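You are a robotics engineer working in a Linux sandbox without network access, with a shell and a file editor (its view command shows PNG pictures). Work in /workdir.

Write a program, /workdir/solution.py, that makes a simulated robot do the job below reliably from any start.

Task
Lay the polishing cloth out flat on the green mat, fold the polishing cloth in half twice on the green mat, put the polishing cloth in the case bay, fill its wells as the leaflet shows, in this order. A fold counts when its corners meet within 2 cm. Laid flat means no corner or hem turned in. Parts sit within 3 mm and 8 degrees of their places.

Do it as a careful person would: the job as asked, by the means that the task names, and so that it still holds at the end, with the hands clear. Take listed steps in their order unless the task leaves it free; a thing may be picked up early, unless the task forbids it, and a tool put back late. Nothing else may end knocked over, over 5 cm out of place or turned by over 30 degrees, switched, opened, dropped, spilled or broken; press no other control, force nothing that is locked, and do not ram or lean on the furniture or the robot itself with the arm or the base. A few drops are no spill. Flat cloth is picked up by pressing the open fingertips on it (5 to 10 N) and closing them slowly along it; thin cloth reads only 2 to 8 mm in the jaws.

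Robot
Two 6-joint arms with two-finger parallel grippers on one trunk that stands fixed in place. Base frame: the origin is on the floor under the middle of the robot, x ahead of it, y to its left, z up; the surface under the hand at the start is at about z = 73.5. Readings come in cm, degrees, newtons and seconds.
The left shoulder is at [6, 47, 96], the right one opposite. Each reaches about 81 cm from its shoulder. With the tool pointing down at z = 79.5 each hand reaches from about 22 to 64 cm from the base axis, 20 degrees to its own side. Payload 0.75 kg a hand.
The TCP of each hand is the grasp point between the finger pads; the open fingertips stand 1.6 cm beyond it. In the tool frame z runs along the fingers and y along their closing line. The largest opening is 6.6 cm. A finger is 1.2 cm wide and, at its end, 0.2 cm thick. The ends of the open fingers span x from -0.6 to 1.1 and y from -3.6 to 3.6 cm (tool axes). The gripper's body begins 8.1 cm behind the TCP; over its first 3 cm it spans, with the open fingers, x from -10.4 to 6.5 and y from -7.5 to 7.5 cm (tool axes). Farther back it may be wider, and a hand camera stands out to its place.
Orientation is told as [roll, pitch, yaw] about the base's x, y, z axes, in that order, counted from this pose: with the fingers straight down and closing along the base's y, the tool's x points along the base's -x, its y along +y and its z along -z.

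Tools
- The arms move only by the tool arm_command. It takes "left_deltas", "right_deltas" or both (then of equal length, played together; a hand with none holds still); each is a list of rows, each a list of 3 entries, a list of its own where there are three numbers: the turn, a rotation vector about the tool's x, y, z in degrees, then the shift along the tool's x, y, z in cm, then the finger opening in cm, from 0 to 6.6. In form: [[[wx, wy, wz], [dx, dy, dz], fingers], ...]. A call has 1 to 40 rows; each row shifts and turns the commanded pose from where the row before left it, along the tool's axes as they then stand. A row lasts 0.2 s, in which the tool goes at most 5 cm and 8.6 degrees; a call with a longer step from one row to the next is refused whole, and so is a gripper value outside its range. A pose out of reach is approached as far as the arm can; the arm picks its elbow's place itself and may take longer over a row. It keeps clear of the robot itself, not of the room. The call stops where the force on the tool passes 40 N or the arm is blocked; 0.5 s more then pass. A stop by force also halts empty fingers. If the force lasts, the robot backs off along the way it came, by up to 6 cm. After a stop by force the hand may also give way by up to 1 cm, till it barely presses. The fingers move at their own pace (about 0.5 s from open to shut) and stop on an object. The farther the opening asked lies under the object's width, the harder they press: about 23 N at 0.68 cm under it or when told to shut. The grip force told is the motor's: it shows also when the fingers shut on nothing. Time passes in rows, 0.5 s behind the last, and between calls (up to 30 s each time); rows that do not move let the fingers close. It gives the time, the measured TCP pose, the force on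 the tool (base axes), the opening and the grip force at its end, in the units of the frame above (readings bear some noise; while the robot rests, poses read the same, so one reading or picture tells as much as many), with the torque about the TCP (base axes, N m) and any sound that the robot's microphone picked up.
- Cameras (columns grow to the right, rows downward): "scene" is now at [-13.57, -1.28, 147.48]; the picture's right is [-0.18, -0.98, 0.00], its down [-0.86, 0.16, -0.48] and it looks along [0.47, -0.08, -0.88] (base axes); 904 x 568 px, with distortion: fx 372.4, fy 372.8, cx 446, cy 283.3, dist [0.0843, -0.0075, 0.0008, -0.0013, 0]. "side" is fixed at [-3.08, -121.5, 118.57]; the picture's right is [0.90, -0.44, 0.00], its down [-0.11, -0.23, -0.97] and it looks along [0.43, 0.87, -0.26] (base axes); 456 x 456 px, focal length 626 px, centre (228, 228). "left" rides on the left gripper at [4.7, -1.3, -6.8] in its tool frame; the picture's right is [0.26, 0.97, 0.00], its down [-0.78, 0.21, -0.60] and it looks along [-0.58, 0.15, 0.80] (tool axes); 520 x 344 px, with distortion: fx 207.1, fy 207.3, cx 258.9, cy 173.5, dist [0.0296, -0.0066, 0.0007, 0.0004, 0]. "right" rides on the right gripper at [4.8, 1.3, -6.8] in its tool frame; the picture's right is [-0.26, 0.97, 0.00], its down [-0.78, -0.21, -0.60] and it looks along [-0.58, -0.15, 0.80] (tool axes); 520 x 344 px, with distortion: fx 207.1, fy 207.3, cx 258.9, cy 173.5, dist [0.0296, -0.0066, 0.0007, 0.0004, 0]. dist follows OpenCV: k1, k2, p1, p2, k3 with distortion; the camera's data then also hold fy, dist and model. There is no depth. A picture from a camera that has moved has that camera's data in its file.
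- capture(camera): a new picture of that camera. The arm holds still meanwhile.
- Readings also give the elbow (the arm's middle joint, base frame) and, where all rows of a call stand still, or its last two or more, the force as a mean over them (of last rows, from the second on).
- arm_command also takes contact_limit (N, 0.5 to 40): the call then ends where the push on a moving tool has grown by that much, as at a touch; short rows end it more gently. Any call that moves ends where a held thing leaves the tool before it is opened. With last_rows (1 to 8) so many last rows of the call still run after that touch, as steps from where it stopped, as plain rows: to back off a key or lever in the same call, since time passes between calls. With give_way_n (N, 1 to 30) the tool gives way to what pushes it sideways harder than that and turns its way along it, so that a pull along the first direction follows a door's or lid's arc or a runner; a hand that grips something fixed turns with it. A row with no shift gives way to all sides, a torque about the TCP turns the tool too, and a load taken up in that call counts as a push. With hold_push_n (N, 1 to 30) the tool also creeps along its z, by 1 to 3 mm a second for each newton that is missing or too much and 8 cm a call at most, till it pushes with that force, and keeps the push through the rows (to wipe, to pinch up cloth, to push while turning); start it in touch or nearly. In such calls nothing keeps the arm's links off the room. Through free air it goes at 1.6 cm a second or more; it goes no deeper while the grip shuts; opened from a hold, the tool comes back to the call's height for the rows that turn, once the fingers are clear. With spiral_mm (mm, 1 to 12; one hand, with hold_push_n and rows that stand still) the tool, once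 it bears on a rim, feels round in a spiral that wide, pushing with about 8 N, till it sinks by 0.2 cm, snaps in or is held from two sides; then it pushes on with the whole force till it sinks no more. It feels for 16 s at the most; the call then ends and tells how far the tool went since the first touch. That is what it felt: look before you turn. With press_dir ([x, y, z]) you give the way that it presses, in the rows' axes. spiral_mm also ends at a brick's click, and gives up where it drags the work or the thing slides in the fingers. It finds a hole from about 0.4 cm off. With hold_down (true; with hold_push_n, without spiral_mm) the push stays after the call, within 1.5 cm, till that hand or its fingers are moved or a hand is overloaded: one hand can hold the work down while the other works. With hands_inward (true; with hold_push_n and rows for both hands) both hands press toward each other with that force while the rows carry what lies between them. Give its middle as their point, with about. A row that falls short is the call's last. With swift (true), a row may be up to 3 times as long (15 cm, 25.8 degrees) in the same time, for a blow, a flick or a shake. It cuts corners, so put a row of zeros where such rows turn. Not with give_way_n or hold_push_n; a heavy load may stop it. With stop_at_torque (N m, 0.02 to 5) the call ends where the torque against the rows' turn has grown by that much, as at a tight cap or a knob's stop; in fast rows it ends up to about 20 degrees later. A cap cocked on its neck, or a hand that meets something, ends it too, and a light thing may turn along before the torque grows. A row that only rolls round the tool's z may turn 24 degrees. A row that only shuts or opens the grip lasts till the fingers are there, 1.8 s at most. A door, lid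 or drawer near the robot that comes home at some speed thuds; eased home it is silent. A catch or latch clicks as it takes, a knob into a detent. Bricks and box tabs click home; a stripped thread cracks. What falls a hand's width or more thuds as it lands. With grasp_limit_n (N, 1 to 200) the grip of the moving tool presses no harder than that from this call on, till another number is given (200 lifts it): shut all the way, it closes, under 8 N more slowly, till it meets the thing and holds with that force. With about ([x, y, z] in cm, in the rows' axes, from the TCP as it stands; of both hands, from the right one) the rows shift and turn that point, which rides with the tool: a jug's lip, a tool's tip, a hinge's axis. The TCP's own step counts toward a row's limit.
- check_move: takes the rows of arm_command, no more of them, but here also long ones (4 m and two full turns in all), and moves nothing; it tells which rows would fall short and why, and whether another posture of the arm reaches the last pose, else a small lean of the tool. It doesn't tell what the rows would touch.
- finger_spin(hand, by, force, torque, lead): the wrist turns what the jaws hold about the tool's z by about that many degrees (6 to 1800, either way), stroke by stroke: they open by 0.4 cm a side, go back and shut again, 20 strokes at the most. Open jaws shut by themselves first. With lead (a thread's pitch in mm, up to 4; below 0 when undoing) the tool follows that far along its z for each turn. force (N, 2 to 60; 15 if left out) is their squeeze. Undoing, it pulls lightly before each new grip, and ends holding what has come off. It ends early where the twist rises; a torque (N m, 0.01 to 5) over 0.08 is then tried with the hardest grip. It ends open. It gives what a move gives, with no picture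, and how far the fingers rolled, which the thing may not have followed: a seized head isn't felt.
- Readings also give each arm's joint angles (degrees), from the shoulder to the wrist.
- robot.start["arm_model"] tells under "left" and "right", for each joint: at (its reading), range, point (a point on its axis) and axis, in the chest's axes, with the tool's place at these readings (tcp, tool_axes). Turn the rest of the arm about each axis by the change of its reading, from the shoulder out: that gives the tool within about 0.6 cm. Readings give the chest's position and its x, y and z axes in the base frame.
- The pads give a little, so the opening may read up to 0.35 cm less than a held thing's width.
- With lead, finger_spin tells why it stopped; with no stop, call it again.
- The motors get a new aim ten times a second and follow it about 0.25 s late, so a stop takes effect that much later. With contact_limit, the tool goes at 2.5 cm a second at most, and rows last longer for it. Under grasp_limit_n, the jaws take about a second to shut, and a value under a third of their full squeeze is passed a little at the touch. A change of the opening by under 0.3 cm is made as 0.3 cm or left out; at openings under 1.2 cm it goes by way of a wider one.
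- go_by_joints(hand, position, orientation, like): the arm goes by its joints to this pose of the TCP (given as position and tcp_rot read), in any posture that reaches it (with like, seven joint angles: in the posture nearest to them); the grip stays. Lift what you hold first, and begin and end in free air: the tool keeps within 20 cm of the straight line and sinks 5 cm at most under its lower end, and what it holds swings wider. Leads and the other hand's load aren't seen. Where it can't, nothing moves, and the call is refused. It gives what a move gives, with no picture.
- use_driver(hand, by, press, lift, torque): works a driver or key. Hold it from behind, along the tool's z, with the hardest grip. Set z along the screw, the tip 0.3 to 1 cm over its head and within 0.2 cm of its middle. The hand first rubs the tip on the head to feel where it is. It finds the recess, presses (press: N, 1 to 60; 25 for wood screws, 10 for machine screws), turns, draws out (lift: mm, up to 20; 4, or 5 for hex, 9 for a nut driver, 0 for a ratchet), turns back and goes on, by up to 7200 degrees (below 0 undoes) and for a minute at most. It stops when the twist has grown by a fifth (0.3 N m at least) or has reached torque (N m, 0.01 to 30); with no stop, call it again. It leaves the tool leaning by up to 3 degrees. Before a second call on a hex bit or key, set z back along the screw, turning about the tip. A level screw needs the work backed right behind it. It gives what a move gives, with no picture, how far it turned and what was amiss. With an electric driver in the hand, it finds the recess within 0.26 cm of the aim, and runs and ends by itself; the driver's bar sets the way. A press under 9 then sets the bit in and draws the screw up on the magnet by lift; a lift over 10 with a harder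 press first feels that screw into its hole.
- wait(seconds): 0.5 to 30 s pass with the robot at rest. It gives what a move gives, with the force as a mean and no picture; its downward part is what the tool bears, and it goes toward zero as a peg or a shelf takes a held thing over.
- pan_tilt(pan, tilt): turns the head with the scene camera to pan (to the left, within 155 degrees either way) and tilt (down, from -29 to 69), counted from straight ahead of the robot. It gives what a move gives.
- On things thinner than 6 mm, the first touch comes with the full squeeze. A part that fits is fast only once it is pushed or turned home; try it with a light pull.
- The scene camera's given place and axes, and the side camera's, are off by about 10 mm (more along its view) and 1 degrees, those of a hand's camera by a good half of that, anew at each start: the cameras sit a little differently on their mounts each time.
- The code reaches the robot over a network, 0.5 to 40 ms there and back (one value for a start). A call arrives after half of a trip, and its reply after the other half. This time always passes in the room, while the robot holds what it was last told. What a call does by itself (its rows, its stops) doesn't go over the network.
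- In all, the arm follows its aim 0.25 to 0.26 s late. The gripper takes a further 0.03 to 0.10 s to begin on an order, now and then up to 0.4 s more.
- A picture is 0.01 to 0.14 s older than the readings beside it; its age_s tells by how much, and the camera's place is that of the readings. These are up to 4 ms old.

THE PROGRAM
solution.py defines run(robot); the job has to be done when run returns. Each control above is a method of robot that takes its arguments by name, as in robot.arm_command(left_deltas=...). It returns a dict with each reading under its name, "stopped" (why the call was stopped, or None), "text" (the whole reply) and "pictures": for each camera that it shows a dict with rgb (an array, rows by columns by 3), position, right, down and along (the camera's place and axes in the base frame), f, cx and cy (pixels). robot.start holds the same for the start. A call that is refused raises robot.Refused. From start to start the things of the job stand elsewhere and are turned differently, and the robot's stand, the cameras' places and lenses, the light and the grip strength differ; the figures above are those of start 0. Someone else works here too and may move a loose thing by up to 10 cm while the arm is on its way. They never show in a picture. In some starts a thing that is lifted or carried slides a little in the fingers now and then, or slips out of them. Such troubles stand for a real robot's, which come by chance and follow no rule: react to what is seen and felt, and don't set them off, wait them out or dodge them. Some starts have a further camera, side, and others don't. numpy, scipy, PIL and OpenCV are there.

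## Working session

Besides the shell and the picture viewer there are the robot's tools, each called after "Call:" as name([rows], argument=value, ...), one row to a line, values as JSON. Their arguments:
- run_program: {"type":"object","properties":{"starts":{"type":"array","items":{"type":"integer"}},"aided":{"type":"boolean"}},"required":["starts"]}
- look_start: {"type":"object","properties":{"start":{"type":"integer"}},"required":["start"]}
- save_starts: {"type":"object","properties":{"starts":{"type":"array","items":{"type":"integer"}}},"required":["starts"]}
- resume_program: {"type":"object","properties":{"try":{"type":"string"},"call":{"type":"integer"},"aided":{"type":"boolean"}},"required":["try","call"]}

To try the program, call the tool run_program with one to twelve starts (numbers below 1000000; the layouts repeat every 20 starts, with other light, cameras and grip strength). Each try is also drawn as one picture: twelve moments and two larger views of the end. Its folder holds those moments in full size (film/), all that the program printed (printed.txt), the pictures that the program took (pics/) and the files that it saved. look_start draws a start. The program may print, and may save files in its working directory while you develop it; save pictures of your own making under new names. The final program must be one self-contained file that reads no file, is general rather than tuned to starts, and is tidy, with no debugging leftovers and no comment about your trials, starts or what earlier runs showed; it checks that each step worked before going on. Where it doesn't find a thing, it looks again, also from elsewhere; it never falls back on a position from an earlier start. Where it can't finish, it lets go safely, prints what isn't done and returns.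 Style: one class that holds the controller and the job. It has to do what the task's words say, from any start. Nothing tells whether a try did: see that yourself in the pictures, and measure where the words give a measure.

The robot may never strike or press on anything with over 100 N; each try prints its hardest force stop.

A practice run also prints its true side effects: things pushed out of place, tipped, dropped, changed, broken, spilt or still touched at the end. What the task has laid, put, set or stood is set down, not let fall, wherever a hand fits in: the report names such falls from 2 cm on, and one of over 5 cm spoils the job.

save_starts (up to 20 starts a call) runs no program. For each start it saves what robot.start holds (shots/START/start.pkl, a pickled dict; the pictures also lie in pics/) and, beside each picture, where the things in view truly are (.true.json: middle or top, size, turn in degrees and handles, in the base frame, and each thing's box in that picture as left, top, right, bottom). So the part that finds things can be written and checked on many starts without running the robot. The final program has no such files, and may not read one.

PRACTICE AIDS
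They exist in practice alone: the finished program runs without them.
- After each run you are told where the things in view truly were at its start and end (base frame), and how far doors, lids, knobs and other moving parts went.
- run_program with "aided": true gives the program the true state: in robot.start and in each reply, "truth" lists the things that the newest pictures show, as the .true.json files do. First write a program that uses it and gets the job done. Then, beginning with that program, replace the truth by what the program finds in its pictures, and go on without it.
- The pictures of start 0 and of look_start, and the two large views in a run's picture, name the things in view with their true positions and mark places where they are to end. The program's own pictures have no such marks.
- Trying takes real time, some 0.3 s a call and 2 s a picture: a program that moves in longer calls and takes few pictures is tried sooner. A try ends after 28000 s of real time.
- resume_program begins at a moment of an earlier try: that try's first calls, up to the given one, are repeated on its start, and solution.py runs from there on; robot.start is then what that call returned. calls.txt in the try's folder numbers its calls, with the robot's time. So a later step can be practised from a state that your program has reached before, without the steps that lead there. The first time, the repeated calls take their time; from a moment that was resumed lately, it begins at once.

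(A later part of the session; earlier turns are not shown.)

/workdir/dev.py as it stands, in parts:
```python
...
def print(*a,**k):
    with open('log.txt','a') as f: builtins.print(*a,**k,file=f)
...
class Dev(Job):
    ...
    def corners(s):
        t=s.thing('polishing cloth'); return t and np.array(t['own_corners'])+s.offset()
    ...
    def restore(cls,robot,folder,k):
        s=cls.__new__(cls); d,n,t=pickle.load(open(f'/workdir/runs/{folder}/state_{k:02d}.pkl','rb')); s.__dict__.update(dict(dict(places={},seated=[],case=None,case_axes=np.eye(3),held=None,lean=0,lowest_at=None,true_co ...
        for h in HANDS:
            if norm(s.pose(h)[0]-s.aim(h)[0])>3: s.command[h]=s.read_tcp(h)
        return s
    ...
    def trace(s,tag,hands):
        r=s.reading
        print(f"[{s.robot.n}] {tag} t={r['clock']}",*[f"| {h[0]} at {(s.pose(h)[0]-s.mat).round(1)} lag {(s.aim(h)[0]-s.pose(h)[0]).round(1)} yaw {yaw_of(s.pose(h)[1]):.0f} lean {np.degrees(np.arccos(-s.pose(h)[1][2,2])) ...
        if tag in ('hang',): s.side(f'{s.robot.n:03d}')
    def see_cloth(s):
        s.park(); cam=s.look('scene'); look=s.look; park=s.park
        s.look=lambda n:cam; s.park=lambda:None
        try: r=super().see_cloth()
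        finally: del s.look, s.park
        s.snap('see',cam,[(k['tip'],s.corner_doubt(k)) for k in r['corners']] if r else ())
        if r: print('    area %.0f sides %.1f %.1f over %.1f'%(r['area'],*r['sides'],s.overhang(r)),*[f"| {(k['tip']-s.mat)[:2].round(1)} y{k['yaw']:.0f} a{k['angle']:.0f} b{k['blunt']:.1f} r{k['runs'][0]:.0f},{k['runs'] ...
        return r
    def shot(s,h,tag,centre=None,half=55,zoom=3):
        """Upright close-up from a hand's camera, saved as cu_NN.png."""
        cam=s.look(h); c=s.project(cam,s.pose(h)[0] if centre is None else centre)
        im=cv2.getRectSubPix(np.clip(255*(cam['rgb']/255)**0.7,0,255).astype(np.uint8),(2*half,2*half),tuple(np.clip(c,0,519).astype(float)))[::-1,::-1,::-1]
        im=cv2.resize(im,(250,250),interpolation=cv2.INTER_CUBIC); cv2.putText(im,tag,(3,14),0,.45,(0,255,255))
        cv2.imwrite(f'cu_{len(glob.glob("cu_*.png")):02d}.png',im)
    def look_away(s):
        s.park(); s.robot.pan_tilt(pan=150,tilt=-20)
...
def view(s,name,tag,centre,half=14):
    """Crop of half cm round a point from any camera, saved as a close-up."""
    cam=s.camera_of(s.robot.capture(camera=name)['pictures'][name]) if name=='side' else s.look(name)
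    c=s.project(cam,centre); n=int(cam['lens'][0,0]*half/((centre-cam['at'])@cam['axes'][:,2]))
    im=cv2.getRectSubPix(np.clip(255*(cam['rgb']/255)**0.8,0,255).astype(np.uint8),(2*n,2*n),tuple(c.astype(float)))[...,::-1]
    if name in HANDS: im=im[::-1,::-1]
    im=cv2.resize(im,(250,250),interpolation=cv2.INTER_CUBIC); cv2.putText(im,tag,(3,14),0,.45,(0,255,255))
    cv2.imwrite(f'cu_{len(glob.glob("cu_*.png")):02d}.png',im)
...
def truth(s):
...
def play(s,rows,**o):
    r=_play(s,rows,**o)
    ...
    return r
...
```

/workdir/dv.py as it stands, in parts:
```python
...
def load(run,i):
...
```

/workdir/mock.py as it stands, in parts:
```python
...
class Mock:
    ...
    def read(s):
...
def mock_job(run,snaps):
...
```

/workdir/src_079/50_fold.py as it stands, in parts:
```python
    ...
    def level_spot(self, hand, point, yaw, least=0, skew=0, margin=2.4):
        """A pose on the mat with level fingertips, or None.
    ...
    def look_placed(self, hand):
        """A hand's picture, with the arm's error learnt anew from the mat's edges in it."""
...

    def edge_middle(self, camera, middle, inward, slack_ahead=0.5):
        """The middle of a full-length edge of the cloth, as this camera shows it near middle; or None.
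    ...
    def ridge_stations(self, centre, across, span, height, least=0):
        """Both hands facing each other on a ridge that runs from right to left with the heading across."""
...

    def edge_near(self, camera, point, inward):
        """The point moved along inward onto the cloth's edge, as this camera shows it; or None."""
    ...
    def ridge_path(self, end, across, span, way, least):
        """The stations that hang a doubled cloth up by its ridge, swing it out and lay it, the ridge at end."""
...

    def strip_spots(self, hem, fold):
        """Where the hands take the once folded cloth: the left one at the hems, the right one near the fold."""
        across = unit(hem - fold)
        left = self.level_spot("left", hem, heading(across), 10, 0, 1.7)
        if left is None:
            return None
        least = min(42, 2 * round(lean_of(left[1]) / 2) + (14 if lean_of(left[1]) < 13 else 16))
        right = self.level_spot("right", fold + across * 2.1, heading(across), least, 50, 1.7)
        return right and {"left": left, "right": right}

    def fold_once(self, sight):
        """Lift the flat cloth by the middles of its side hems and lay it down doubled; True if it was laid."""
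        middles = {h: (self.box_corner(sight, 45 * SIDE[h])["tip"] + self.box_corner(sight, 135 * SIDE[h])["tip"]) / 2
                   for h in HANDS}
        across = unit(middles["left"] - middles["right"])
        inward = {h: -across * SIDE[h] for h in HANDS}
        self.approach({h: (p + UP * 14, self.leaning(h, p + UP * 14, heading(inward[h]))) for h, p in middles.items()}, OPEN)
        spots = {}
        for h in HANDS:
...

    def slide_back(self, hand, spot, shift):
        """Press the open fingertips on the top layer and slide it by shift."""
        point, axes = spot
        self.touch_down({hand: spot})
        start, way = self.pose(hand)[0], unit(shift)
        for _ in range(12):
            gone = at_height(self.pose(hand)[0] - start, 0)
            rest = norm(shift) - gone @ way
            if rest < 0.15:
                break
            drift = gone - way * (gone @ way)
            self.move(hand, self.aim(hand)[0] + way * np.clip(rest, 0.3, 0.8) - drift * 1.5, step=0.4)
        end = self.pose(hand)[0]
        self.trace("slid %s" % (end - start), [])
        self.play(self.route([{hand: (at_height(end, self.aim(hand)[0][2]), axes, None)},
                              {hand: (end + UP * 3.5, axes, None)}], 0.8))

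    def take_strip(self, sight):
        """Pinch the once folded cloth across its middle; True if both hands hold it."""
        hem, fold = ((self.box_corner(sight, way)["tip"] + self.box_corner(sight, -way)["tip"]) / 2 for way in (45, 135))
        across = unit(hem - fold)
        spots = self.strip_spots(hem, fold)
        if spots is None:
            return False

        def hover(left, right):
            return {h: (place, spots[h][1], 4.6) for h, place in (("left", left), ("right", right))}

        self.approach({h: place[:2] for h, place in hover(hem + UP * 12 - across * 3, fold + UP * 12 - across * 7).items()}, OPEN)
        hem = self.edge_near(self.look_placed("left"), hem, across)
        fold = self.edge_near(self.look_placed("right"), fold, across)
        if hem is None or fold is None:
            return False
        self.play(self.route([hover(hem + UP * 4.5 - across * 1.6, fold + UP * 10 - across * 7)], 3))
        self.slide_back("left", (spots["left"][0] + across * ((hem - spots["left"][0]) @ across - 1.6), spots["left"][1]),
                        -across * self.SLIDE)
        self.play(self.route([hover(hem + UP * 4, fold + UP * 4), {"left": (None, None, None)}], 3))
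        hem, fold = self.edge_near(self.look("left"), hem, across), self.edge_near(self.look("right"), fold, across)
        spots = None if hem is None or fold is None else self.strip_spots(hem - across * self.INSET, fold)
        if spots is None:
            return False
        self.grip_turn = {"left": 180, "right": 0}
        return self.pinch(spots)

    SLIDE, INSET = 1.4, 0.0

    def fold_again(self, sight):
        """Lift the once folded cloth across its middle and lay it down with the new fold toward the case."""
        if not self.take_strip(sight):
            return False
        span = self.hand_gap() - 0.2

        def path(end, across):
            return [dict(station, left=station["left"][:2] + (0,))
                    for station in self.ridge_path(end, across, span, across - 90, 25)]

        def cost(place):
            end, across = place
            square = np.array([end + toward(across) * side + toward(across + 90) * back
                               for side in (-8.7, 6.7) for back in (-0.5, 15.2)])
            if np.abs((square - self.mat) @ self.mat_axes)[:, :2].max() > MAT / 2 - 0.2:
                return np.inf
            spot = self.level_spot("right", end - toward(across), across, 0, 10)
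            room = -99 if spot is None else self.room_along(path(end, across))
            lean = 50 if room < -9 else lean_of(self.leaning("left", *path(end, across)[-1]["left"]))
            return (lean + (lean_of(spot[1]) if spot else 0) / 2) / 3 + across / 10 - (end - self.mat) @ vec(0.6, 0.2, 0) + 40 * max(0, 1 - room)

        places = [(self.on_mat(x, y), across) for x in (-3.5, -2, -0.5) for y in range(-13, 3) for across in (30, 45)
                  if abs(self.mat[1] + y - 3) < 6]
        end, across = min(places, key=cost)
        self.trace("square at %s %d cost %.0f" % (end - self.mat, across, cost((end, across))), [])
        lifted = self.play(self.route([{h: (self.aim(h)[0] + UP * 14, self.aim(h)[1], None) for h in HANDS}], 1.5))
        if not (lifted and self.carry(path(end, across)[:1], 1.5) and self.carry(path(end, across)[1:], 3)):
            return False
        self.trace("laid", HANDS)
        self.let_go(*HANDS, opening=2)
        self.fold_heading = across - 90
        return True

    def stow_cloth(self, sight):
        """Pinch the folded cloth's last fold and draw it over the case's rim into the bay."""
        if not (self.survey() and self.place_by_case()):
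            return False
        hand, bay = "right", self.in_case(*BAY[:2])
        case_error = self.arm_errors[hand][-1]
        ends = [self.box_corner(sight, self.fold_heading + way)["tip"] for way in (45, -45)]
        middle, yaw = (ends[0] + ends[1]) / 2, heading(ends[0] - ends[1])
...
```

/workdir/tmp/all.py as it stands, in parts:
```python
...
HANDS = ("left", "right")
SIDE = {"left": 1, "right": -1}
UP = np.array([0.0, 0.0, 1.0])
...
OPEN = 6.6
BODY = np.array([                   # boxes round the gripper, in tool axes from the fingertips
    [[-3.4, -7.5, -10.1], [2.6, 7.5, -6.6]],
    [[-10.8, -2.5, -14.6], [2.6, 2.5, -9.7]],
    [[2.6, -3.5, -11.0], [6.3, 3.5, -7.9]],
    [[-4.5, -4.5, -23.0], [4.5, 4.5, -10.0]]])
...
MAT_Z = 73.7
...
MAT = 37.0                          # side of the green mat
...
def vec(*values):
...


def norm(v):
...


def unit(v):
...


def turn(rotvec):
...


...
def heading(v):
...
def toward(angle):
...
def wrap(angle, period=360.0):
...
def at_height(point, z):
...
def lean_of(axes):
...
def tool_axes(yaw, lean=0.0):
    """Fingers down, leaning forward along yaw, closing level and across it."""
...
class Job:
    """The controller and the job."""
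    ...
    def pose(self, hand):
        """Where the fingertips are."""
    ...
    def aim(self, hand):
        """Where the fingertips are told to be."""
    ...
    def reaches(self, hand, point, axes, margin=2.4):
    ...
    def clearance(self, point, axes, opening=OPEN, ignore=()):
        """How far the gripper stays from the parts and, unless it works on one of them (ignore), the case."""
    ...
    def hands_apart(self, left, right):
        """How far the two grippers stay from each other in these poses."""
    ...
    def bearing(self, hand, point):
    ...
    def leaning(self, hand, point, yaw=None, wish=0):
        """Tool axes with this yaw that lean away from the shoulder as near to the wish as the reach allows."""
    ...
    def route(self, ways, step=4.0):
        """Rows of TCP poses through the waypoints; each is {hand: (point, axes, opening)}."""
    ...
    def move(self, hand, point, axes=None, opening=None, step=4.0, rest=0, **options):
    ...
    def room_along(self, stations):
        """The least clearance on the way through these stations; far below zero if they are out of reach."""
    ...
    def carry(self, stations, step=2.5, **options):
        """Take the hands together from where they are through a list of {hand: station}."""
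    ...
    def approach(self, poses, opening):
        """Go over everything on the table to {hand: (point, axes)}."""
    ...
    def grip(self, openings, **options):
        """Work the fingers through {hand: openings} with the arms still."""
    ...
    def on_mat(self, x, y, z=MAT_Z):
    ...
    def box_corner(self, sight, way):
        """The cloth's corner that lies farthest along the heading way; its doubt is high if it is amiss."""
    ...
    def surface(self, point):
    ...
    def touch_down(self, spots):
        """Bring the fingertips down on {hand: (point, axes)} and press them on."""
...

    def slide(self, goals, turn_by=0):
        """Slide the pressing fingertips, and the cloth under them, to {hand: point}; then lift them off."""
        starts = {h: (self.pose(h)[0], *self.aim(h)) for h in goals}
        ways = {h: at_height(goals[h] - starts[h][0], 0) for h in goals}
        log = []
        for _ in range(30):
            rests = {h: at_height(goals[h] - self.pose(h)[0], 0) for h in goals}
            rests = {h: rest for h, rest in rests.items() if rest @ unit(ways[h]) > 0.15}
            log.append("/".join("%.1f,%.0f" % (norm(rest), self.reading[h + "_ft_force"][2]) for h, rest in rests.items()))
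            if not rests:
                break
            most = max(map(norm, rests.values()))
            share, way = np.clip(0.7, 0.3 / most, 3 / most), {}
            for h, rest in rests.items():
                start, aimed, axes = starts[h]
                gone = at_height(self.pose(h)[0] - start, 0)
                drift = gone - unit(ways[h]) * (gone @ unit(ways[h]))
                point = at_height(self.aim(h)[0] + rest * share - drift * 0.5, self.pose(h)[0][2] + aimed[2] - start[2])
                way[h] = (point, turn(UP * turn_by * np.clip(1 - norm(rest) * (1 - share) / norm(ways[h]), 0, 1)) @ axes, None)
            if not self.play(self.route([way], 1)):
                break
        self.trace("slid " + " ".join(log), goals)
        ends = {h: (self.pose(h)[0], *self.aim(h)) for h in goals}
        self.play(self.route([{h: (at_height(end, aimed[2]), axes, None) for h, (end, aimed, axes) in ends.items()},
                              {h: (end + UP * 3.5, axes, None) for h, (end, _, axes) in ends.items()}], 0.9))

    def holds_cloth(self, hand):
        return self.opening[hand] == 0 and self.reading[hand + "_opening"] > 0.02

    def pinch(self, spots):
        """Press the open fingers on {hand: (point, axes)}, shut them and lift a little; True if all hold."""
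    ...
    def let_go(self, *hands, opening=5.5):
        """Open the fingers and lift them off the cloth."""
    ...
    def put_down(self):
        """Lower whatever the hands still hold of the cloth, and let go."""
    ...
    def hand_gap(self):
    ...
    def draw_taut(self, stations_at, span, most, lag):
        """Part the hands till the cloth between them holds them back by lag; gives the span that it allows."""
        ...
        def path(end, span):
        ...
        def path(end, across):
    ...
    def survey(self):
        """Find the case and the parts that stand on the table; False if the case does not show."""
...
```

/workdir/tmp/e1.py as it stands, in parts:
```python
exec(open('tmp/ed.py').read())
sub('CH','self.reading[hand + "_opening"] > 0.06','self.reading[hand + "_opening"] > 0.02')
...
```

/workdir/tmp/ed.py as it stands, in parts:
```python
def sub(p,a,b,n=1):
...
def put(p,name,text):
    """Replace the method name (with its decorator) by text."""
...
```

Call:
resume_program(try="081_start370", call=143, aided=true)

```text
start 370: the program ran to its end; ended at 246 s after 48 calls; force stops 0; side effects: none; picture: runs/083_start370/film.png
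truly, at the start (base frame, cm): polishing cloth middle [52.9, 33.4, 75.2], its own corners [[55.7, 40.6, 74.0], [49.8, 33.8, 73.6], [48.8, 22.7, 73.8], [61.7, 35.8, 73.6]], 23% lying open; green mat top [46.0, 11.0, 73.7], turned -90.0 degrees; case bay top [51.5, -20.0, 73.9], turned -90.0 degrees; lens spray middle [38.0, -10.2, 77.9], turned 1.0 degrees; dust blower middle [35.4, -16.2, 77.9], turned -94.0 degrees; swab tube middle [35.5, -36.8, 77.3], turned -8.0 degrees; dusting brush middle [28.3, -29.5, 77.1], turned -26.0 degrees; grease pot middle [29.6, -22.3, 75.3], turned -70.0 degrees; colour filter middle [34.4, -31.9, 75.1], turned 98.0 degrees; colour filter middle [28.8, -14.8, 75.1], turned 86.0 degrees; optics care case middle [51.5, -25.0, 74.7], turned -90.0 degrees; narrow copper plate middle [32.0, -44.5, 74.9], turned -90.0 degrees; wide copper plate middle [32.0, -49.5, 74.9], turned -90.0 degrees; plate rest middle [32.0, -53.5, 74.1], turned 0.0 degrees; lower cell frame middle [42.0, -55.0, 74.1], turned -90.0 degrees; leaflet middle [77.5, -18.4, 86.8], turned -88.0 degrees
truly, at the end (base frame, cm): polishing cloth middle [39.1, 10.3, 74.0], its own corners [[45.4, 25.1, 73.8], [45.2, -4.0, 73.8], [47.2, -3.3, 73.8], [45.8, 23.9, 73.8]], 49% lying open; green mat top [46.0, 11.0, 73.7], turned -90.0 degrees; case bay top [51.5, -20.0, 73.9], turned -90.0 degrees; lens spray middle [38.0, -10.2, 77.9], turned 1.0 degrees; dust blower middle [35.4, -16.2, 77.9], turned -94.0 degrees; swab tube middle [35.5, -36.8, 77.3], turned -8.0 degrees; dusting brush middle [28.3, -29.5, 77.1], turned -26.0 degrees; grease pot middle [29.6, -22.3, 75.3], turned -70.0 degrees; colour filter middle [34.4, -31.9, 75.1], turned 98.0 degrees; colour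 filter middle [28.8, -14.8, 75.1], turned 86.0 degrees; narrow copper plate middle [32.0, -44.5, 74.9], turned -90.0 degrees; wide copper plate middle [32.0, -49.5, 74.9], turned -90.0 degrees; wide copper plate middle [32.0, -56.3, 74.9], turned -90.0 degrees; plate rest middle [32.0, -53.5, 74.1], turned 0.0 degrees; narrow copper plate middle [32.0, -61.7, 74.9], turned -90.0 degrees; lower cell frame middle [42.0, -55.0, 74.1], turned -90.0 degrees
```

Call:
resume_program(try="081_start370", call=143, aided=true)

```text
start 370: the program ran to its end; ended at 242 s after 49 calls; force stops 0; side effects: none; picture: runs/084_start370/film.png
truly, at the start (base frame, cm): polishing cloth middle [52.9, 33.4, 75.2], its own corners [[55.7, 40.6, 74.0], [49.8, 33.8, 73.6], [48.8, 22.7, 73.8], [61.7, 35.8, 73.6]], 23% lying open; green mat top [46.0, 11.0, 73.7], turned -90.0 degrees; case bay top [51.5, -20.0, 73.9], turned -90.0 degrees; lens spray middle [38.0, -10.2, 77.9], turned 1.0 degrees; dust blower middle [35.4, -16.2, 77.9], turned -94.0 degrees; swab tube middle [35.5, -36.8, 77.3], turned -8.0 degrees; dusting brush middle [28.3, -29.5, 77.1], turned -26.0 degrees; grease pot middle [29.6, -22.3, 75.3], turned -70.0 degrees; colour filter middle [34.4, -31.9, 75.1], turned 98.0 degrees; colour filter middle [28.8, -14.8, 75.1], turned 86.0 degrees; optics care case middle [51.5, -25.0, 74.7], turned -90.0 degrees; narrow copper plate middle [32.0, -44.5, 74.9], turned -90.0 degrees; wide copper plate middle [32.0, -49.5, 74.9], turned -90.0 degrees; plate rest middle [32.0, -53.5, 74.1], turned 0.0 degrees; lower cell frame middle [42.0, -55.0, 74.1], turned -90.0 degrees; leaflet middle [77.5, -18.4, 86.8], turned -88.0 degrees
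truly, at the end (base frame, cm): polishing cloth middle [40.0, 10.3, 74.1], its own corners [[48.2, 23.1, 73.8], [45.3, -3.5, 73.8], [48.1, -2.1, 74.5], [47.9, 22.3, 74.0]], 48% lying open; green mat top [46.0, 11.0, 73.7], turned -90.0 degrees; case bay top [51.5, -20.0, 73.9], turned -90.0 degrees; lens spray middle [38.0, -10.2, 77.9], turned 1.0 degrees; dust blower middle [35.4, -16.2, 77.9], turned -94.0 degrees; swab tube middle [35.5, -36.8, 77.3], turned -8.0 degrees; dusting brush middle [28.3, -29.5, 77.1], turned -26.0 degrees; grease pot middle [29.6, -22.3, 75.3], turned -70.0 degrees; colour filter middle [34.4, -31.9, 75.1], turned 98.0 degrees; colour filter middle [28.8, -14.8, 75.1], turned 86.0 degrees; narrow copper plate middle [32.0, -44.5, 74.9], turned -90.0 degrees; wide copper plate middle [32.0, -49.5, 74.9], turned -90.0 degrees; wide copper plate middle [32.0, -56.3, 74.9], turned -90.0 degrees; plate rest middle [32.0, -53.5, 74.1], turned 0.0 degrees; narrow copper plate middle [32.0, -61.7, 74.9], turned -90.0 degrees; lower cell frame middle [42.0, -55.0, 74.1], turned -90.0 degrees
```

```bash
cd /workdir && cat > cu.py <<'EOF'
import sys,glob,cv2,numpy as np
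cols=int(sys.argv[1]); ims=[cv2.resize(cv2.imread(f),(220,220),interpolation=cv2.INTER_AREA) for r in sys.argv[2:] for f in sorted(glob.glob(f'runs/{r}*/cu_*.png'))]
ims+=[ims[0]*0]*(-len(ims)%cols); cv2.imwrite('tmp/m.png',np.vstack([np.hstack(ims[i:i+cols]) for i in range(0,len(ims),cols)]))
EOF
cat runs/08[2-4]*/log.txt | cut -c1-200; rm -f tmp/m.png; python3 cu.py 6 082 083 084
```

```text
R par y 8 tilt 0 w 4.6 slow False F 29 lean 0 off [ 0.3 -0.2  0.2] op 0.21 moved [0.  0.  6.1 4.2]
  [189] STOP stopped in row 1 (left hand): the held thing left the tool; the commanded pose is now the measured one
R par y -9 tilt 0 w 4.6 slow True F 29 lean 4 off [ 0.4 -0.7  0.2] op 0.19 moved [0.  0.1 6.3 1.8]
  [212] STOP stopped in row 3 (left hand): the held thing left the tool; the commanded pose is now the measured one
R par y 0 tilt 0 w 4.6 slow True F 11 lean 0 off [ 0.1 -0.   0.2] op 0.25 moved [0.  0.  3.1 3.6]
R edge y 8 tilt 10 w 3 slow False F 9 lean 10 off [-0.1  0.1  0.1] op 0.17 moved [0.  0.  2.3 5.8]
R edge y -9 tilt 18 w 3 slow False F 8 lean 35 off [ 0.2 -0.   0.1] op 0.0 moved [0.  0.  0.5 0. ]
R edge y 8 tilt 28 w 2.5 slow False F 12 lean 28 off [-0.4  0.2  0.1] op 0.23 moved [5.3 0.3 0.8 5.5]
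R edge y -7 tilt 10 w 2 slow False F 7 lean 16 off [0.1 0.  0. ] op 0.11 moved [0.  0.2 3.5 0.5]
```

View /workdir/tmp/m.png

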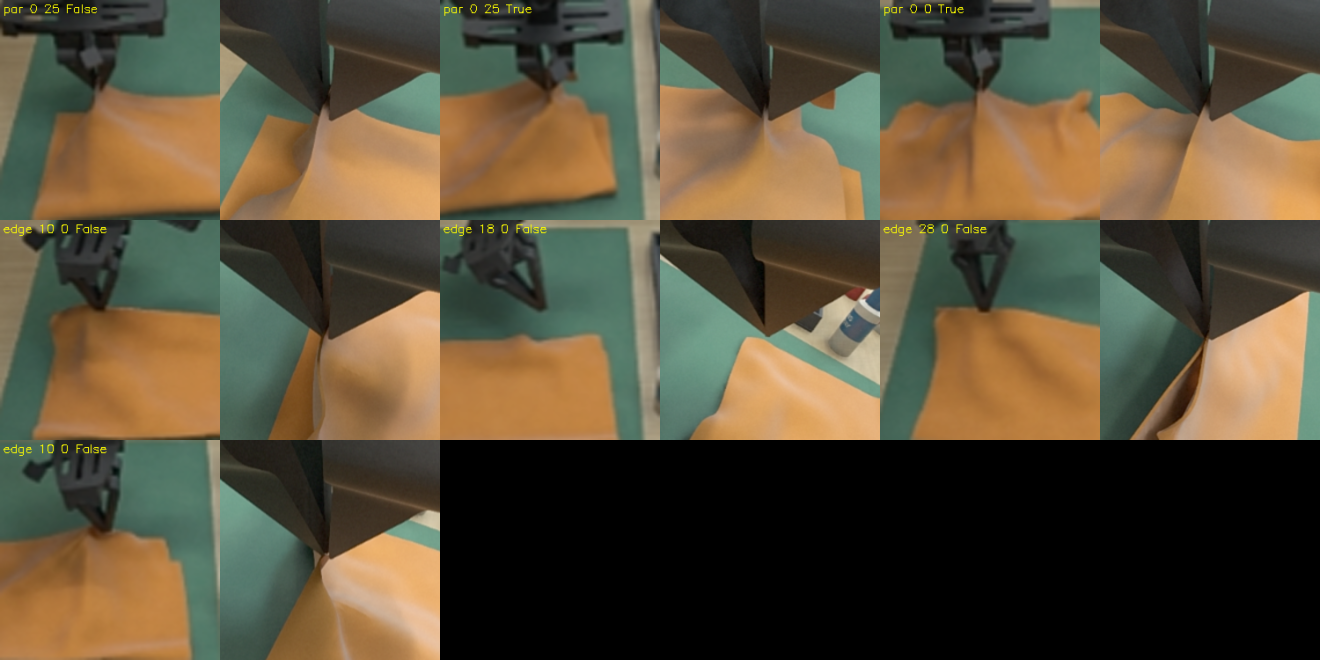

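```bash
cd /workdir && cat > tmp/feas.py <<'EOF'
import sys; sys.path.insert(0,'/workdir')
from dev import *
from builtins import print
class R: start=pickle.load(open('/workdir/shots/0/start.pkl','rb')); Refused=Exception
s=Job(R)
C=np.stack(np.meshgrid(*[[0,1]]*3),-1).reshape(-1,1,3); P=(BODY[:,0]+C*(BODY[:,1]-BODY[:,0])).reshape(-1,3)
for hx,y0 in ((29,2),(29,8),(29,13),(34,-0.5),(34,4),(34,8),(39,13),(39,16)):
    hem=vec(hx,y0,MAT_Z); fold=hem+vec(14.8,0,0); out=[]
    Ns=[]
    for lean in range(0,43,4):
        A=turn(toward(270)*28)@tool_axes(90,lean); p=hem+vec(1,0,0.3*np.sin(np.radians(lean)))
        if s.reaches('right',p-UP,A,1.7): Ns.append((lean,(p,A),round(((P@A.T)[:,2]).min()+p[2]-MAT_Z,1)))
    print(hx,y0,'N leans',[(l,g) for l,_,g in Ns[:1]+Ns[-1:]])
    for yaw,inset in ((0,1.2),(-15,1.4),(-30,1.6),(-90,1.0)):
        for lean in range(0,43,2):
            F=(fold-vec(inset,0,0),tool_axes(yaw,lean))
            if s.reaches('left',F[0]-UP*1.2,F[1],1.7): out.append(f'yaw {yaw} lean {lean}: '+' '.join('%.1f'%s.hands_apart(F,n[1]) for n in Ns[::3])); break
    print('    ',' | '.join(out))
EOF
python3 - < tmp/feas.py
```

```text
29 2 N leans [(0, np.float64(2.3)), (12, np.float64(1.8))]
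     yaw 0 lean 0: 2.8 2.5 | yaw -15 lean 0: 1.9 1.8 | yaw -30 lean 0: 1.5 1.5 | yaw -90 lean 0: 1.8 1.5
29 8 N leans [(0, np.float64(2.3)), (20, np.float64(1.3))]
     yaw 0 lean 0: 2.8 2.5 | yaw -15 lean 0: 1.9 1.8 | yaw -30 lean 0: 1.5 1.5 | yaw -90 lean 0: 1.8 1.5
29 13 N leans [(12, np.float64(1.8)), (24, np.float64(1.0))]
     yaw 0 lean 0: 2.5 2.3 | yaw -15 lean 0: 1.8 1.8 | yaw -30 lean 0: 1.5 1.8 | yaw -90 lean 0: 1.5 1.3
34 -0.5 N leans [(0, np.float64(2.3)), (12, np.float64(1.8))]
     yaw 0 lean 20: 0.7 0.2 | yaw -15 lean 16: 0.1 0.1 | yaw -30 lean 14: 0.0 0.3 | yaw -90 lean 18: 1.8 1.8
34 4 N leans [(0, np.float64(2.3)), (16, np.float64(1.5))]
     yaw 0 lean 6: 1.7 1.5 | yaw -15 lean 4: 1.3 1.2 | yaw -30 lean 4: 0.9 1.0 | yaw -90 lean 6: 1.8 1.6
34 8 N leans [(4, np.float64(2.2)), (20, np.float64(1.3))]
     yaw 0 lean 0: 2.7 2.4 | yaw -15 lean 0: 1.8 1.8 | yaw -30 lean 0: 1.5 1.6 | yaw -90 lean 0: 1.7 1.5
39 13 N leans [(24, np.float64(1.0)), (32, np.float64(0.4))]
     yaw 0 lean 0: 2.3 | yaw -15 lean 0: 1.8 | yaw -30 lean 0: 1.8 | yaw -90 lean 0: 1.3
39 16 N leans [(36, np.float64(0.0)), (36, np.float64(0.0))]
     yaw 0 lean 0: 2.2 | yaw -15 lean 0: 1.9 | yaw -30 lean 0: 1.6 | yaw -90 lean 0: 1.3
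```

```bash
cd /workdir && cat > tmp/p1.py <<'EOF'
exec(open('tmp/ed.py').read())
sub(CH,'''    def slide(self, goals, turn_by=0):
        """Slide the pressing fingertips, and the cloth under them, to {hand: point}; then lift them off."""
''','''    def slide(self, goals):
        """Slide the pressing fingertips over the table to {hand: point}."""
''')
sub(CH,"way[h] = (point, turn(UP * turn_by * np.clip(1 - norm(rest) * (1 - share) / norm(ways[h]), 0, 1)) @ axes, None)","way[h] = (point, axes, None)")
sub(CH,'''        ends = {h: (self.pose(h)[0], *self.aim(h)) for h in goals}
''','''
    def lift_off(self, *hands):
        """Take the sideways push off the pressing fingertips, then lift them."""
        ends = {h: (self.pose(h)[0], *self.aim(h)) for h in hands}
''')
sub(CH,'''    def holds_cloth(self, hand):''','''    def scoop_spot(self, hand, edge, outward):
        """The pose in which one tilted fingertip stands just outside the cloth's edge, the other over it; or None."""
        options = []
        for yaw in (outward + 90, outward - 90):
            if abs(wrap(yaw - self.bearing(hand, edge))) > 135:
                continue
            for lean in sorted(range(-30, 37, 2), key=abs):
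                tilt = self.TILT - max(0, abs(lean) - 24) / 2
                axes = turn(toward(outward + 90) * tilt) @ tool_axes(yaw, lean)
                jaw = axes[:, 1] * np.sign(axes[2, 1]) * self.BITE / 2
                point = at_height(edge, self.surface(edge) + 0.5 * abs(axes[2, 0])) + toward(outward) * 0.6 + jaw
                if all(self.reaches(hand, point - UP * 1.2 - toward(outward) * far, axes, 1.7) for far in (0, 3)):
                    if self.clearance(point, axes, self.BITE) > 0.6:
                        options.append((abs(lean), point, axes))
                    break
        return min(options, key=lambda option: option[0])[1:] if options else None

    TILT, BITE, DEPTH = 28, 2.6, 0.8

    def scoop(self, spots):
        """Slide a fingertip under the cloth from {hand: scoop spot}, shut and lift a little; True if all hold."""
        self.touch_down(spots)
        jaws = {h: axes[:, 1] * np.sign(axes[2, 1]) for h, (_, axes) in spots.items()}
        self.slide({h: spots[h][0] + unit(at_height(jaws[h], 0)) * (0.6 + self.DEPTH) for h in spots})
        self.peek('in')
        aims = {h: self.aim(h) for h in spots}
        self.play(self.route([{h: (point - UP * jaws[h][2] * (self.BITE - opening) / 2, axes, opening) for h, (point, axes) in aims.items()}
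                              for opening in (2.1, 1.7, 1.3, 0, 0, 0)]))
        self.play(self.route([{h: (at_height(self.pose(h)[0], MAT_Z + 2.8), spots[h][1], 0) for h in spots}], 0.8))
        self.grip({h: [0] for h in spots})
        self.trace("scoop", spots)
        return all(self.holds_cloth(h) for h in spots)

    def peek(self, tag):
        pass

    def holds_cloth(self, hand):''')
put(FO,'strip_spots','''    def strip_spots(self, hem, fold):
        """Where the hands take the once folded cloth: the right one under the hems, the left one at the fold."""
        across = heading(fold - hem)
        spots = {"right": self.scoop_spot("right", hem, across + 180),
                 "left": self.level_spot("left", fold - toward(across) * 1.1, across, 0, 0, 1.7)}
        return None if None in spots.values() else spots
''')
put(FO,'fold_once','''    ALPHA = 0

    def fold_once(self, sight):
        """Lift the flat cloth by the middles of its side hems and lay it down doubled; True if it was laid."""
        middles = {h: (self.box_corner(sight, 45 * SIDE[h])["tip"] + self.box_corner(sight, 135 * SIDE[h])["tip"]) / 2
                   for h in HANDS}
        across = unit(middles["left"] - middles["right"])
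        inward = {h: -across * SIDE[h] for h in HANDS}
        self.approach({h: (p + UP * 14, self.leaning(h, p + UP * 14, heading(inward[h]))) for h, p in middles.items()}, OPEN)
        spots = {}
        for h in HANDS:
            middle = self.edge_middle(self.look_placed(h), middles[h], inward[h], 0.8)
            self.trace("middle %s %s" % (middles[h] - self.mat, middle is not None and middle - self.mat), [])
            middle = middles[h] if middle is None else middle
            spots[h] = self.level_spot(h, middle + inward[h] * 1.2, heading(inward[h]) - self.ALPHA, 0, 30)
            if spots[h] is None:
                return False
            self.grip_turn[h] = 0
        self.approach({h: (point + UP * 4, axes) for h, (point, axes) in spots.items()}, 4.8)
        if not self.pinch(spots):
            return False
        span, centre = self.hand_gap(), (spots["left"][0] + spots["right"][0]) / 2

        def path(end, span):
            stations = self.ridge_path(end, 90, span, 0, 20)
            return stations[:-1] + [self.ridge_stations(end, 90, span, 1.0)]

        def cost(end):
            spots = self.strip_spots(end - vec(14, 0, 0), end + vec(1, 0, 0))
            if spots is None:
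                return 200
            effort = lean_of(spots["left"][1]) + lean_of(spots["right"][1]) * 2
            return effort + abs(end[1] - self.mat[1]) + 40 * max(0, 1 - self.room_along(path(end, span + 0.5)))

        end = min((self.on_mat(-3, y) for y in (-3.4, -2, -1, 0, 1, 2, 3.4)), key=cost)
        self.trace("strip at %s cost %.0f" % (end - self.mat, cost(end)), [])
        if not self.carry([self.ridge_stations(centre, heading(across), span, z) for z in (8, 17)] + path(end, span)[:1], 1.7):
            return False
        span = self.draw_taut(lambda span: path(end, span)[0], span, span + 6, 1.9)
        if not (all(self.holds_cloth(h) for h in HANDS) and self.carry(path(end, span)[1:], 3.5)):
            return False
        self.trace("laid", HANDS)
        self.let_go(*HANDS)
        return True
''')
put(FO,'slide_back','')
put(FO,'take_strip','''    SHIFT = 0

    def take_strip(self, sight):
        """Take the once folded cloth across its middle; True if both hands hold it."""
        fold, hem = ((self.box_corner(sight, way)["tip"] + self.box_corner(sight, -way)["tip"]) / 2 for way in (45, 135))
        across = unit(fold - hem)
        spots = self.strip_spots(hem, fold)
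        if spots is None:
            return False
        self.approach({"right": (spots["right"][0] + UP * 8, spots["right"][1]),
                       "left": (spots["left"][0] + vec(0, 9, 13), spots["left"][1])}, OPEN)
        hem = self.edge_near(self.look_placed("right"), hem, across)
        fold = self.edge_near(self.look_placed("left"), fold, across)
        if hem is None or fold is None:
            return False
        shift = np.cross(UP, across) * self.SHIFT
        spots = self.strip_spots(hem + shift, fold)
        if spots is None:
            return False
        self.trace("hem %s fold %s" % (hem - self.mat, fold - self.mat), [])
        self.approach({"right": (spots["right"][0] + UP * 4, spots["right"][1])}, self.BITE)
        if not self.scoop({"right": spots["right"]}):
            return False
        self.peek('held')
        self.move("right", self.aim("right")[0], turn(np.cross(across, UP) * 12) @ spots["right"][1])
        self.approach({"left": (spots["left"][0] + UP * 4, spots["left"][1])}, 4.4)
        self.across = heading(across)
        return self.pinch({"left": spots["left"]})
''')
put(FO,'fold_again','''    def fold_again(self, sight):
        """Lift the once folded cloth across its middle and lay it down with the new fold toward the case."""
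        if not self.take_strip(sight):
            return False
        held = {h: self.aim(h) for h in HANDS}
        middle = (held["left"][0] + held["right"][0]) / 2
        self.trace("apart %.1f" % self.hands_apart(held["left"], held["right"]), HANDS)

        def poses(centre, across, z):
            rotation = turn(UP * (across - self.across))
            return {h: (at_height(centre + rotation @ (point - middle), MAT_Z + z + (h == "right") * 0.6), rotation @ axes, None)
                    for h, (point, axes) in held.items()}

        def path(end, across):
            return [poses(middle, self.across, z) for z in (8, 16)] + [
                poses(end + toward(across + 90) * back, across, z) for back, z in ((13, 17), (19, 15.5), (11, 8.3), (5, 3.5), (0, 1.3))]

        def cost(place):
            end, across = place
            square = np.array([end + toward(across) * side + toward(across + 90) * back for side in (-8, 8) for back in (-0.5, 15.2)])
            ways = path(end, across)
            if (np.abs((square - self.mat) @ self.mat_axes)[:, :2].max() > MAT / 2 - 0.2
                    or not all(self.reaches(h, *way[h][:2], 1) for way in ways[2:] for h in HANDS)):
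                return np.inf
            room = min(self.clearance(*way[h][:2], 3) for way in ways[-2:] for h in HANDS)
            return abs(across) / 10 - (end - self.mat) @ vec(0.6, 0.2, 0) + 40 * max(0, 1 - room)

        places = [(self.on_mat(x, y), across) for x in np.arange(-10, 1, 1.5) for y in range(-15, 3) for across in (0, 15, 30, 45)]
        end, across = min(places, key=cost)
        self.trace("square at %s %d cost %.0f" % (end - self.mat, across, cost((end, across))), [])
        ways = path(end, across)
        self.across = across
        if not self.play(self.route(ways[:2], 1.5)):
            return False
        self.peek('hung')
        if not (self.play(self.route(ways[2:3], 2)) and self.play(self.route(ways[3:], 3))):
            return False
        self.trace("laid", HANDS)
        self.peek('laid')
        self.grip({h: [2, 2] for h in HANDS})
        self.play(self.route([{"right": (self.aim("right")[0] - toward(across) * 3.5 + UP * 0.5, self.aim("right")[1], None)}], 1))
        self.let_go(*HANDS, opening=2)
        self.fold_heading = across - 90
        return True
''')
import re
t=open(FO).read().replace('    SLIDE, INSET = 1.4, 0.0\n\n',''); open(FO,'w').write(t)
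EOF
python3 - < tmp/p1.py; grep -n "def \|^    [A-Z]" src/50_fold.py; rm -f tmp/var_*
cat >> dev.py <<'EOF'
def strip_report(s,sight):
    c=s.corners(); c=c[np.argsort(c[:,1])]; out=[]
    for pair in (c[2:],c[:2]):
        lo,hi=pair[np.argsort(pair[:,2])]; out.append((hi-lo).round(1))
    print('R fold1 top-lower left',out[0],'right',out[1],'hem',(c.mean(0)-s.mat).round(1),'sides',np.round(sight['sides'],1),'#%d'%(s.k-1))
def square_report(s,across):
    c=s.corners(); d=(c-c.mean(0))@turn(UP*across)
    print('R square along',d[:,0].round(1),'out',d[:,1].round(1),'z',(c[:,2]-MAT_Z).round(1),'SPREAD %.2f'%norm(c[:,None]-c[None]).max(),'#%d'%(s.k-1))
EOF
cat > solution.py <<'EOF'
import sys; sys.path.insert(0,'/workdir')
from dev import *
from dev import print
import traceback
class X(Dev):
    def peek(s,tag):
        if tag in('in','held'): s.shot('right',tag,half=70)
        else:
            c=truth(s); p=(s.pose('left')[0]+s.pose('right')[0])/2; print('R',tag,((c-p)).round(1).tolist()); view(s,'scene',tag,(p+c.mean(0))/2,15); s.shot('right',tag,half=130); s.shot('left',tag,half=130)
def run(robot):
    s=Dev.restore(robot,'081_start391',3); s.__class__=X
    try:
        sight=s.see_cloth()
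        if s.fold_once(sight):
            sight=s.see_cloth(); strip_report(s,sight)
            ok=s.fold_again(sight); s.put_down(); s.see_cloth(); print('R',ok); square_report(s,s.across)
    except Exception: print(traceback.format_exc())
    finally: s.held=None; s.look_away()
EOF
grep 'SNAP' runs/081_start391/log.txt runs/081_start240/log.txt runs/081_start307/log.txt | cut -c1-60; tail -12 runs/081_start307/log.txt | cut -c1-200
cat > tmp/mk.py <<'EOF'
import sys; sys.path.insert(0,'/workdir')
from mock import *
s=mock_job('081_start391',[3,4,4]); s.survey(); s.peek=lambda t:None
sight=s.see_cloth(); print(s.fold_once(sight))
# move the mock strip's look so both edges are found
sight=s.see_cloth(); print(s.fold_again(sight)); strip_report(s,sight); square_report(s,0)
print(open('log.txt').read()[-2500:])
EOF
python3 - < tmp/mk.py 2>&1 | cut -c1-220 | tail -25
```

```text
4:    def level_spot(self, hand, point, yaw, least=0, skew=0, margin=2.4):
20:    def look_placed(self, hand):
28:    def edge_middle(self, camera, middle, inward, slack_ahead=0.5):
51:    def ridge_stations(self, centre, across, span, height, least=0):
56:    def edge_near(self, camera, point, inward):
65:    def ridge_path(self, end, across, span, way, least):
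70:    def strip_spots(self, hem, fold):
80:    def fold_once(self, sight):
100:        def path(end, span):
104:        def cost(end):
125:    def slide_back(self, hand, spot, shift):
142:    def take_strip(self, sight):
150:        def hover(left, right):
169:    SLIDE, INSET = 1.4, 0.0
171:    def fold_again(self, sight):
177:        def path(end, across):
181:        def cost(place):
204:    def stow_cloth(self, sight):
runs/081_start391/log.txt:[19] SNAP 0 see t=28.1 [[5.3, 30.8
runs/081_start391/log.txt:[44] SNAP 1 see t=56.9 [[-4.0, 22.
runs/081_start391/log.txt:[76] SNAP 2 see t=102.6 [[-19.0, 1
runs/081_start391/log.txt:[100] SNAP 3 see t=129.9 [[-18.0, 
runs/081_start391/log.txt:[126] SNAP 4 see t=169.0 [[-4.5, 1
runs/081_start391/log.txt:[166] SNAP 5 see t=218.9 [[-2.6, 0
runs/081_start240/log.txt:[17] SNAP 0 see t=26.5 [[4.9, 39.3
runs/081_start240/log.txt:[37] SNAP 1 see t=52.1 [[-4.9, 23.
runs/081_start240/log.txt:[69] SNAP 2 see t=97.7 [[-20.1, 14
runs/081_start240/log.txt:[88] SNAP 3 see t=119.8 [[-18.6, 1
runs/081_start240/log.txt:[114] SNAP 4 see t=158.8 [[-2.8, 1
runs/081_start240/log.txt:[141] SNAP 5 see t=192.4 [[-6.0, 6
runs/081_start307/log.txt:[17] SNAP 0 see t=25.9 [[-2.1, 32.
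runs/081_start307/log.txt:[38] SNAP 1 see t=51.3 [[-6.9, 27.
runs/081_start307/log.txt:[82] SNAP 2 see t=102.9 [[-18.4, 1
runs/081_start307/log.txt:[103] SNAP 3 see t=125.7 [[-17.8, 
corner left [10.5 16.5  0.1] (array([10.2, 16.2,  0.1]), -134, 98) goal [11.9 18.5  0.1]
corner right [ 11.  -12.6   0.1] (array([ 10.9, -12.5,   0.1]), 134, 74) goal [ 13.1 -11.9   0.1]
[94] down t=114.4 | l at [ 8.7 14.5  0.4] lag [-0.4  1.  -0. ] yaw -31 lean 19 F [3.1, -2.3, 3.3] op 0.0 gf 25.7 | r at [  9.4 -10.8   0.3] lag [-0.2 -0.4 -1.2] yaw 32 lean 19 F [-14.6, -9.3, 12.8] op
[100] slid 2.9,3/2.1,13 2.2,5/0.9,13 0.9,5/0.6,13 0.6,12 0.5,11 0.4,11  t=119.3 | l at [10.5 16.9  0.4] lag [ 0.1  2.1 -0. ] yaw -31 lean 20 F [-7.0, 0.8, 5.5] op 0.0 gf 26.2 | r at [ 11.4 -10.2   0.3
[103] SNAP 3 see t=125.7 [[-17.8, 17.3, 0.1], [-17.0, -12.0, 0.2], [12.3, -11.6, 0.2], [11.9, 17.4, 0.3]] top 75.1 open 0.99
    area 868 sides 30.0 30.0 over -0.7 | [-17.7  17.2] y-44 a88 b0.2 r32,32 d0.0 | [-16.9 -12. ] y42 a96 b0.3 r19,32 d0.4 | [12.2 17.7] y-134 a92 b0.4 r32,32 d0.5 | [ 13.2 -11.7] y144 a75 b0.7 r7,32 d
R pull a868 lnrf [29.7 29.3 29.3 29. ] diag [41.2 41.7] z [0.3 0.1 0.2 0.2] top 1.4 over -0.7 #3
[105] edge 29.83 t=129.0
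[105] middle [-2.77 17.49  0.1 ] [-2.85 17.36  0.1 ] t=129.0
[106] edge 29.52 t=129.0
[106] middle [ -1.85 -11.85   0.1 ] [ -2.21 -12.28   0.1 ] t=129.0
[118] pinch t=144.1 | l at [-2.6 15.8  2.7] lag [-0.2  0.5  0. ] yaw -90 lean 1 F [-11.9, 9.7, 2.3] op 0.0 gf 18.6 | r at [ -2.5 -11.6   1.2] lag [0.3 0.4 1.5] yaw 92 lean 2 F [-0.6, -0.8, -5.1] op 0.
[2] dust blower 0.75 [ -9.14 -42.7   -0.2 ] t=1
[2] lens spray 0.83 [-11.01 -32.39  -0.2 ] t=1
[2] dusting brush 0.55 [ -8.66 -24.74  -0.2 ] t=1
[2] swab tube 0.76 [ -7.11 -53.51  -0.2 ] t=1
[2] grease pot 0.81 [ -0.68 -55.01  -0.2 ] t=1
[2] green filter 0.88 [-15.28 -39.9   -0.2 ] t=1
[2] red filter 0.78 [-18.09 -48.96  -0.2 ] t=1
[4] SNAP 0 see t=2 [[-18.0, 14.2, 0.1], [-16.5, -14.9, 0.2], [12.7, -13.8, 0.1], [11.5, 15.4, 0.6]] top 74.4 open 0.98
    area 870 sides 30.1 30.2 over -0.6 | [-18.  14.] y-42 a89 b0.3 r32,32 d0.0 | [-16.2 -15.2] y48 a94 b0.4 r31,31 d0.4 | [ 13.7 -13.5] y151 a89 b0.5 r7,7 d0.6 | [12.  15.9] y-133 a75 b0.6 r20,13 d1.1
[6] edge 29.56 t=3
[6] middle [-3.02 14.99  0.1 ] [-3.53 14.7   0.1 ] t=3
[7] edge 29.38 t=3
[7] middle [ -1.28 -14.36   0.1 ] [ -1.97 -15.05   0.1 ] t=3
[19] pinch t=15 | l at [-3.4 12.7  3.2] lag [-0.1  0.9 -0.5] yaw -87 lean 1 F [0, 0, 0] op 0.2 gf 0 | r at [ -1.9 -13.3   3.6] lag [-0.1 -0.6 -0.8] yaw 93 lean 15 F [0, 0, 0] op 0.2 gf 0
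[19] strip at [-16.8  -3.    0. ] cost 25 t=15
[28] laid t=24 | l at [-16.7  10.    1.5] lag [-0.1  0.9 -0.5] yaw -90 lean 1 F [0, 0, 0] op 0.2 gf 0 | r at [-16.7 -16.1   1.7] lag [-0.1 -0.7 -0.7] yaw 90 lean 1 F [0, 0, 0] op 0.2 gf 0
[32] SNAP 1 see t=27 [[-4.5, 13.0, 0.1], [-4.7, -16.3, 0.1], [-4.9, -16.9, 0.2], [-4.4, 12.5, 0.8]] top 74.5 open 0.5
    area 445 sides 15.2 30.4 over 0.6 | [-19.1 -17.2] y43 a88 b0.5 r16,32 d0.5 | [ -3.8 -16.9] y141 a87 b0.5 r9,15 d0.6 | [-18.9  12.6] y-44 a93 b0.5 r32,16 d0.7 | [-3.7 13.2] y-135 a83 b0.5 r17,32 d0.8
[46] slid [-1.4  -0.04  0.  ] t=39
[61] pinch t=52 | l at [-3.8 -2.7  3.5] lag [-0.1  0.9 -0.8] yaw 2 lean 10 F [0, 0, 0] op 0.2 gf 0 | r at [-16.5  -1.6   3.9] lag [-0.2 -0.7 -1. ] yaw 1 lean 24 F [0, 0, 0] op 0.2 gf 0
[61] square at [-0.48 -3.    0.  ] 45 cost 14 t=52
[64] laid t=55 | l at [4.1 0.6 1.9] lag [-0.1  0.9 -0.7] yaw 45 lean 9 F [0, 0, 0] op 0.2 gf 0 | r at [-4.8 -6.8  2.1] lag [-0.1 -0.7 -0.9] yaw 45 lean 26 F [0, 0, 0] op 0.2 gf 0
R fold1 top-lower left [ 0.1 -0.5  0.7] right [-0.2 -0.6  0.1] hem [-4.6 -1.9  0.3] sides [15.2 30.4] #1
R square along [ 0.1 -0.1 -0.3  0.2] out [ 14.9 -14.4 -15.   14.4] z [0.1 0.1 0.2 0.8] SPREAD 29.90 #1
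Traceback (most recent call last):
  File "<stdin>", line 2, in <module>
NameError: name 'CH' is not defined
```

```bash
cd /workdir && cat tmp/ed.py | head -20; sed -i "s/(CH,/('CH',/; s/(FO,/('FO',/; s/open(FO)/open('src\/50_fold.py')/; s/open('FO','w')/open('src\/50_fold.py','w')/" tmp/p1.py; python3 - < tmp/p1.py; python3 - < tmp/mk.py 2>&1 | cut -c1-220 | tail -14
```

```text
def sub(p,a,b,n=1):
    p={'H':'src/00_head.py','A':'src/10_arms.py','C':'src/20_cams.py','CS':'src/30_cloth_sight.py','CH':'src/40_cloth_hand.py','FL':'src/45_flat.py','FO':'src/50_fold.py','S':'src/60_parts_sight.py','P':'src/70_parts.py','J':'src/90_job.py'}.get(p,p)
    t=open(p).read(); assert t.count(a)==n,(p,a,t.count(a)); open(p,'w').write(t.replace(a,b))
def put(p,name,text):
    """Replace the method name (with its decorator) by text."""
    import re
    p={'H':'src/00_head.py','A':'src/10_arms.py','C':'src/20_cams.py','CS':'src/30_cloth_sight.py','CH':'src/40_cloth_hand.py','FL':'src/45_flat.py','FO':'src/50_fold.py','S':'src/60_parts_sight.py','P':'src/70_parts.py','J':'src/90_job.py'}.get(p,p)
    t=open(p).read(); m=re.search(r'(    @staticmethod\n)?    def %s\(.*?(?=\n\n    (?:def |@|# -)|\Z)'%name,t,re.S); assert m,name
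    new=t[:m.start()]+text.strip('\n')+t[m.end():] if text.strip() else t[:m.start()].rstrip('\n')+t[m.end():]
    open(p,'w').write(new.rstrip('\n')+'\n')
[19] strip at [-2.99 -1.02  0.  ] cost 59 t=15
[27] laid t=23 | l at [-2.9 11.8  1.5] lag [-0.1  0.9 -0.5] yaw -90 lean 1 F [0, 0, 0] op 0.2 gf 0 | r at [ -2.9 -14.1   1.8] lag [-0.1 -0.7 -0.8] yaw 90 lean 7 F [0, 0, 0] op 0.2 gf 0
[31] SNAP 1 see t=26 [[-4.5, 13.0, 0.1], [-4.7, -16.3, 0.1], [-4.9, -16.9, 0.2], [-4.4, 12.5, 0.8]] top 74.5 open 0.5
    area 445 sides 15.2 30.4 over 0.6 | [-19.1 -17.2] y43 a88 b0.5 r16,32 d0.5 | [ -3.8 -16.9] y141 a87 b0.5 r9,15 d0.6 | [-18.9  12.6] y-44 a93 b0.5 r32,16 d0.7 | [-3.7 13.2] y-135 a83 b0.5 r17,32 d0.8
[34] hem [-18.72  -2.27   0.1 ] fold [-3.79 -1.88  0.1 ] t=27
[46] slid 1.4,11 0.4,11  t=39 | r at [-16.9  -2.2   0.1] lag [-0.2 -0.7 -1.9] yaw 92 lean 28 F [0, 0, np.float64(10.7)] op 2.6 gf 0
[49] scoop t=42 | r at [-16.7  -1.6   3.8] lag [-0.2 -0.7 -1. ] yaw 92 lean 28 F [0, 0, 0] op 0.2 gf 0
[62] pinch t=55 | l at [-4.8 -2.8  3.5] lag [-0.1  0.8 -0.8] yaw 1 lean 1 F [0, 0, 0] op 0.2 gf 0
[62] apart 4.1 t=55 | l at [-4.8 -2.8  3.5] lag [-0.1  0.8 -0.8] yaw 1 lean 1 F [0, 0, 0] op 0.2 gf 0 | r at [-16.7  -1.6   3.8] lag [-0.2 -0.7 -1. ] yaw 92 lean 40 F [0, 0, 0] op 0.2 gf 0
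[62] square at [ -9.88 -15.08   0.  ] 0 cost inf t=55
[65] laid t=58 | l at [ -3.8 -16.    2.3] lag [-0.1  0.9 -1. ] yaw -0 lean 1 F [0, 0, 0] op 0.2 gf 0 | r at [-15.8 -14.4   2.7] lag [-0.1 -0.7 -0.8] yaw 90 lean 40 F [0, 0, 0] op 0.2 gf 0
R fold1 top-lower left [ 0.1 -0.5  0.7] right [-0.2 -0.6  0.1] hem [-4.6 -1.9  0.3] sides [15.2 30.4] #1
R square along [ 0.1 -0.1 -0.3  0.2] out [ 14.9 -14.4 -15.   14.4] z [0.1 0.1 0.2 0.8] SPREAD 29.90 #1
```

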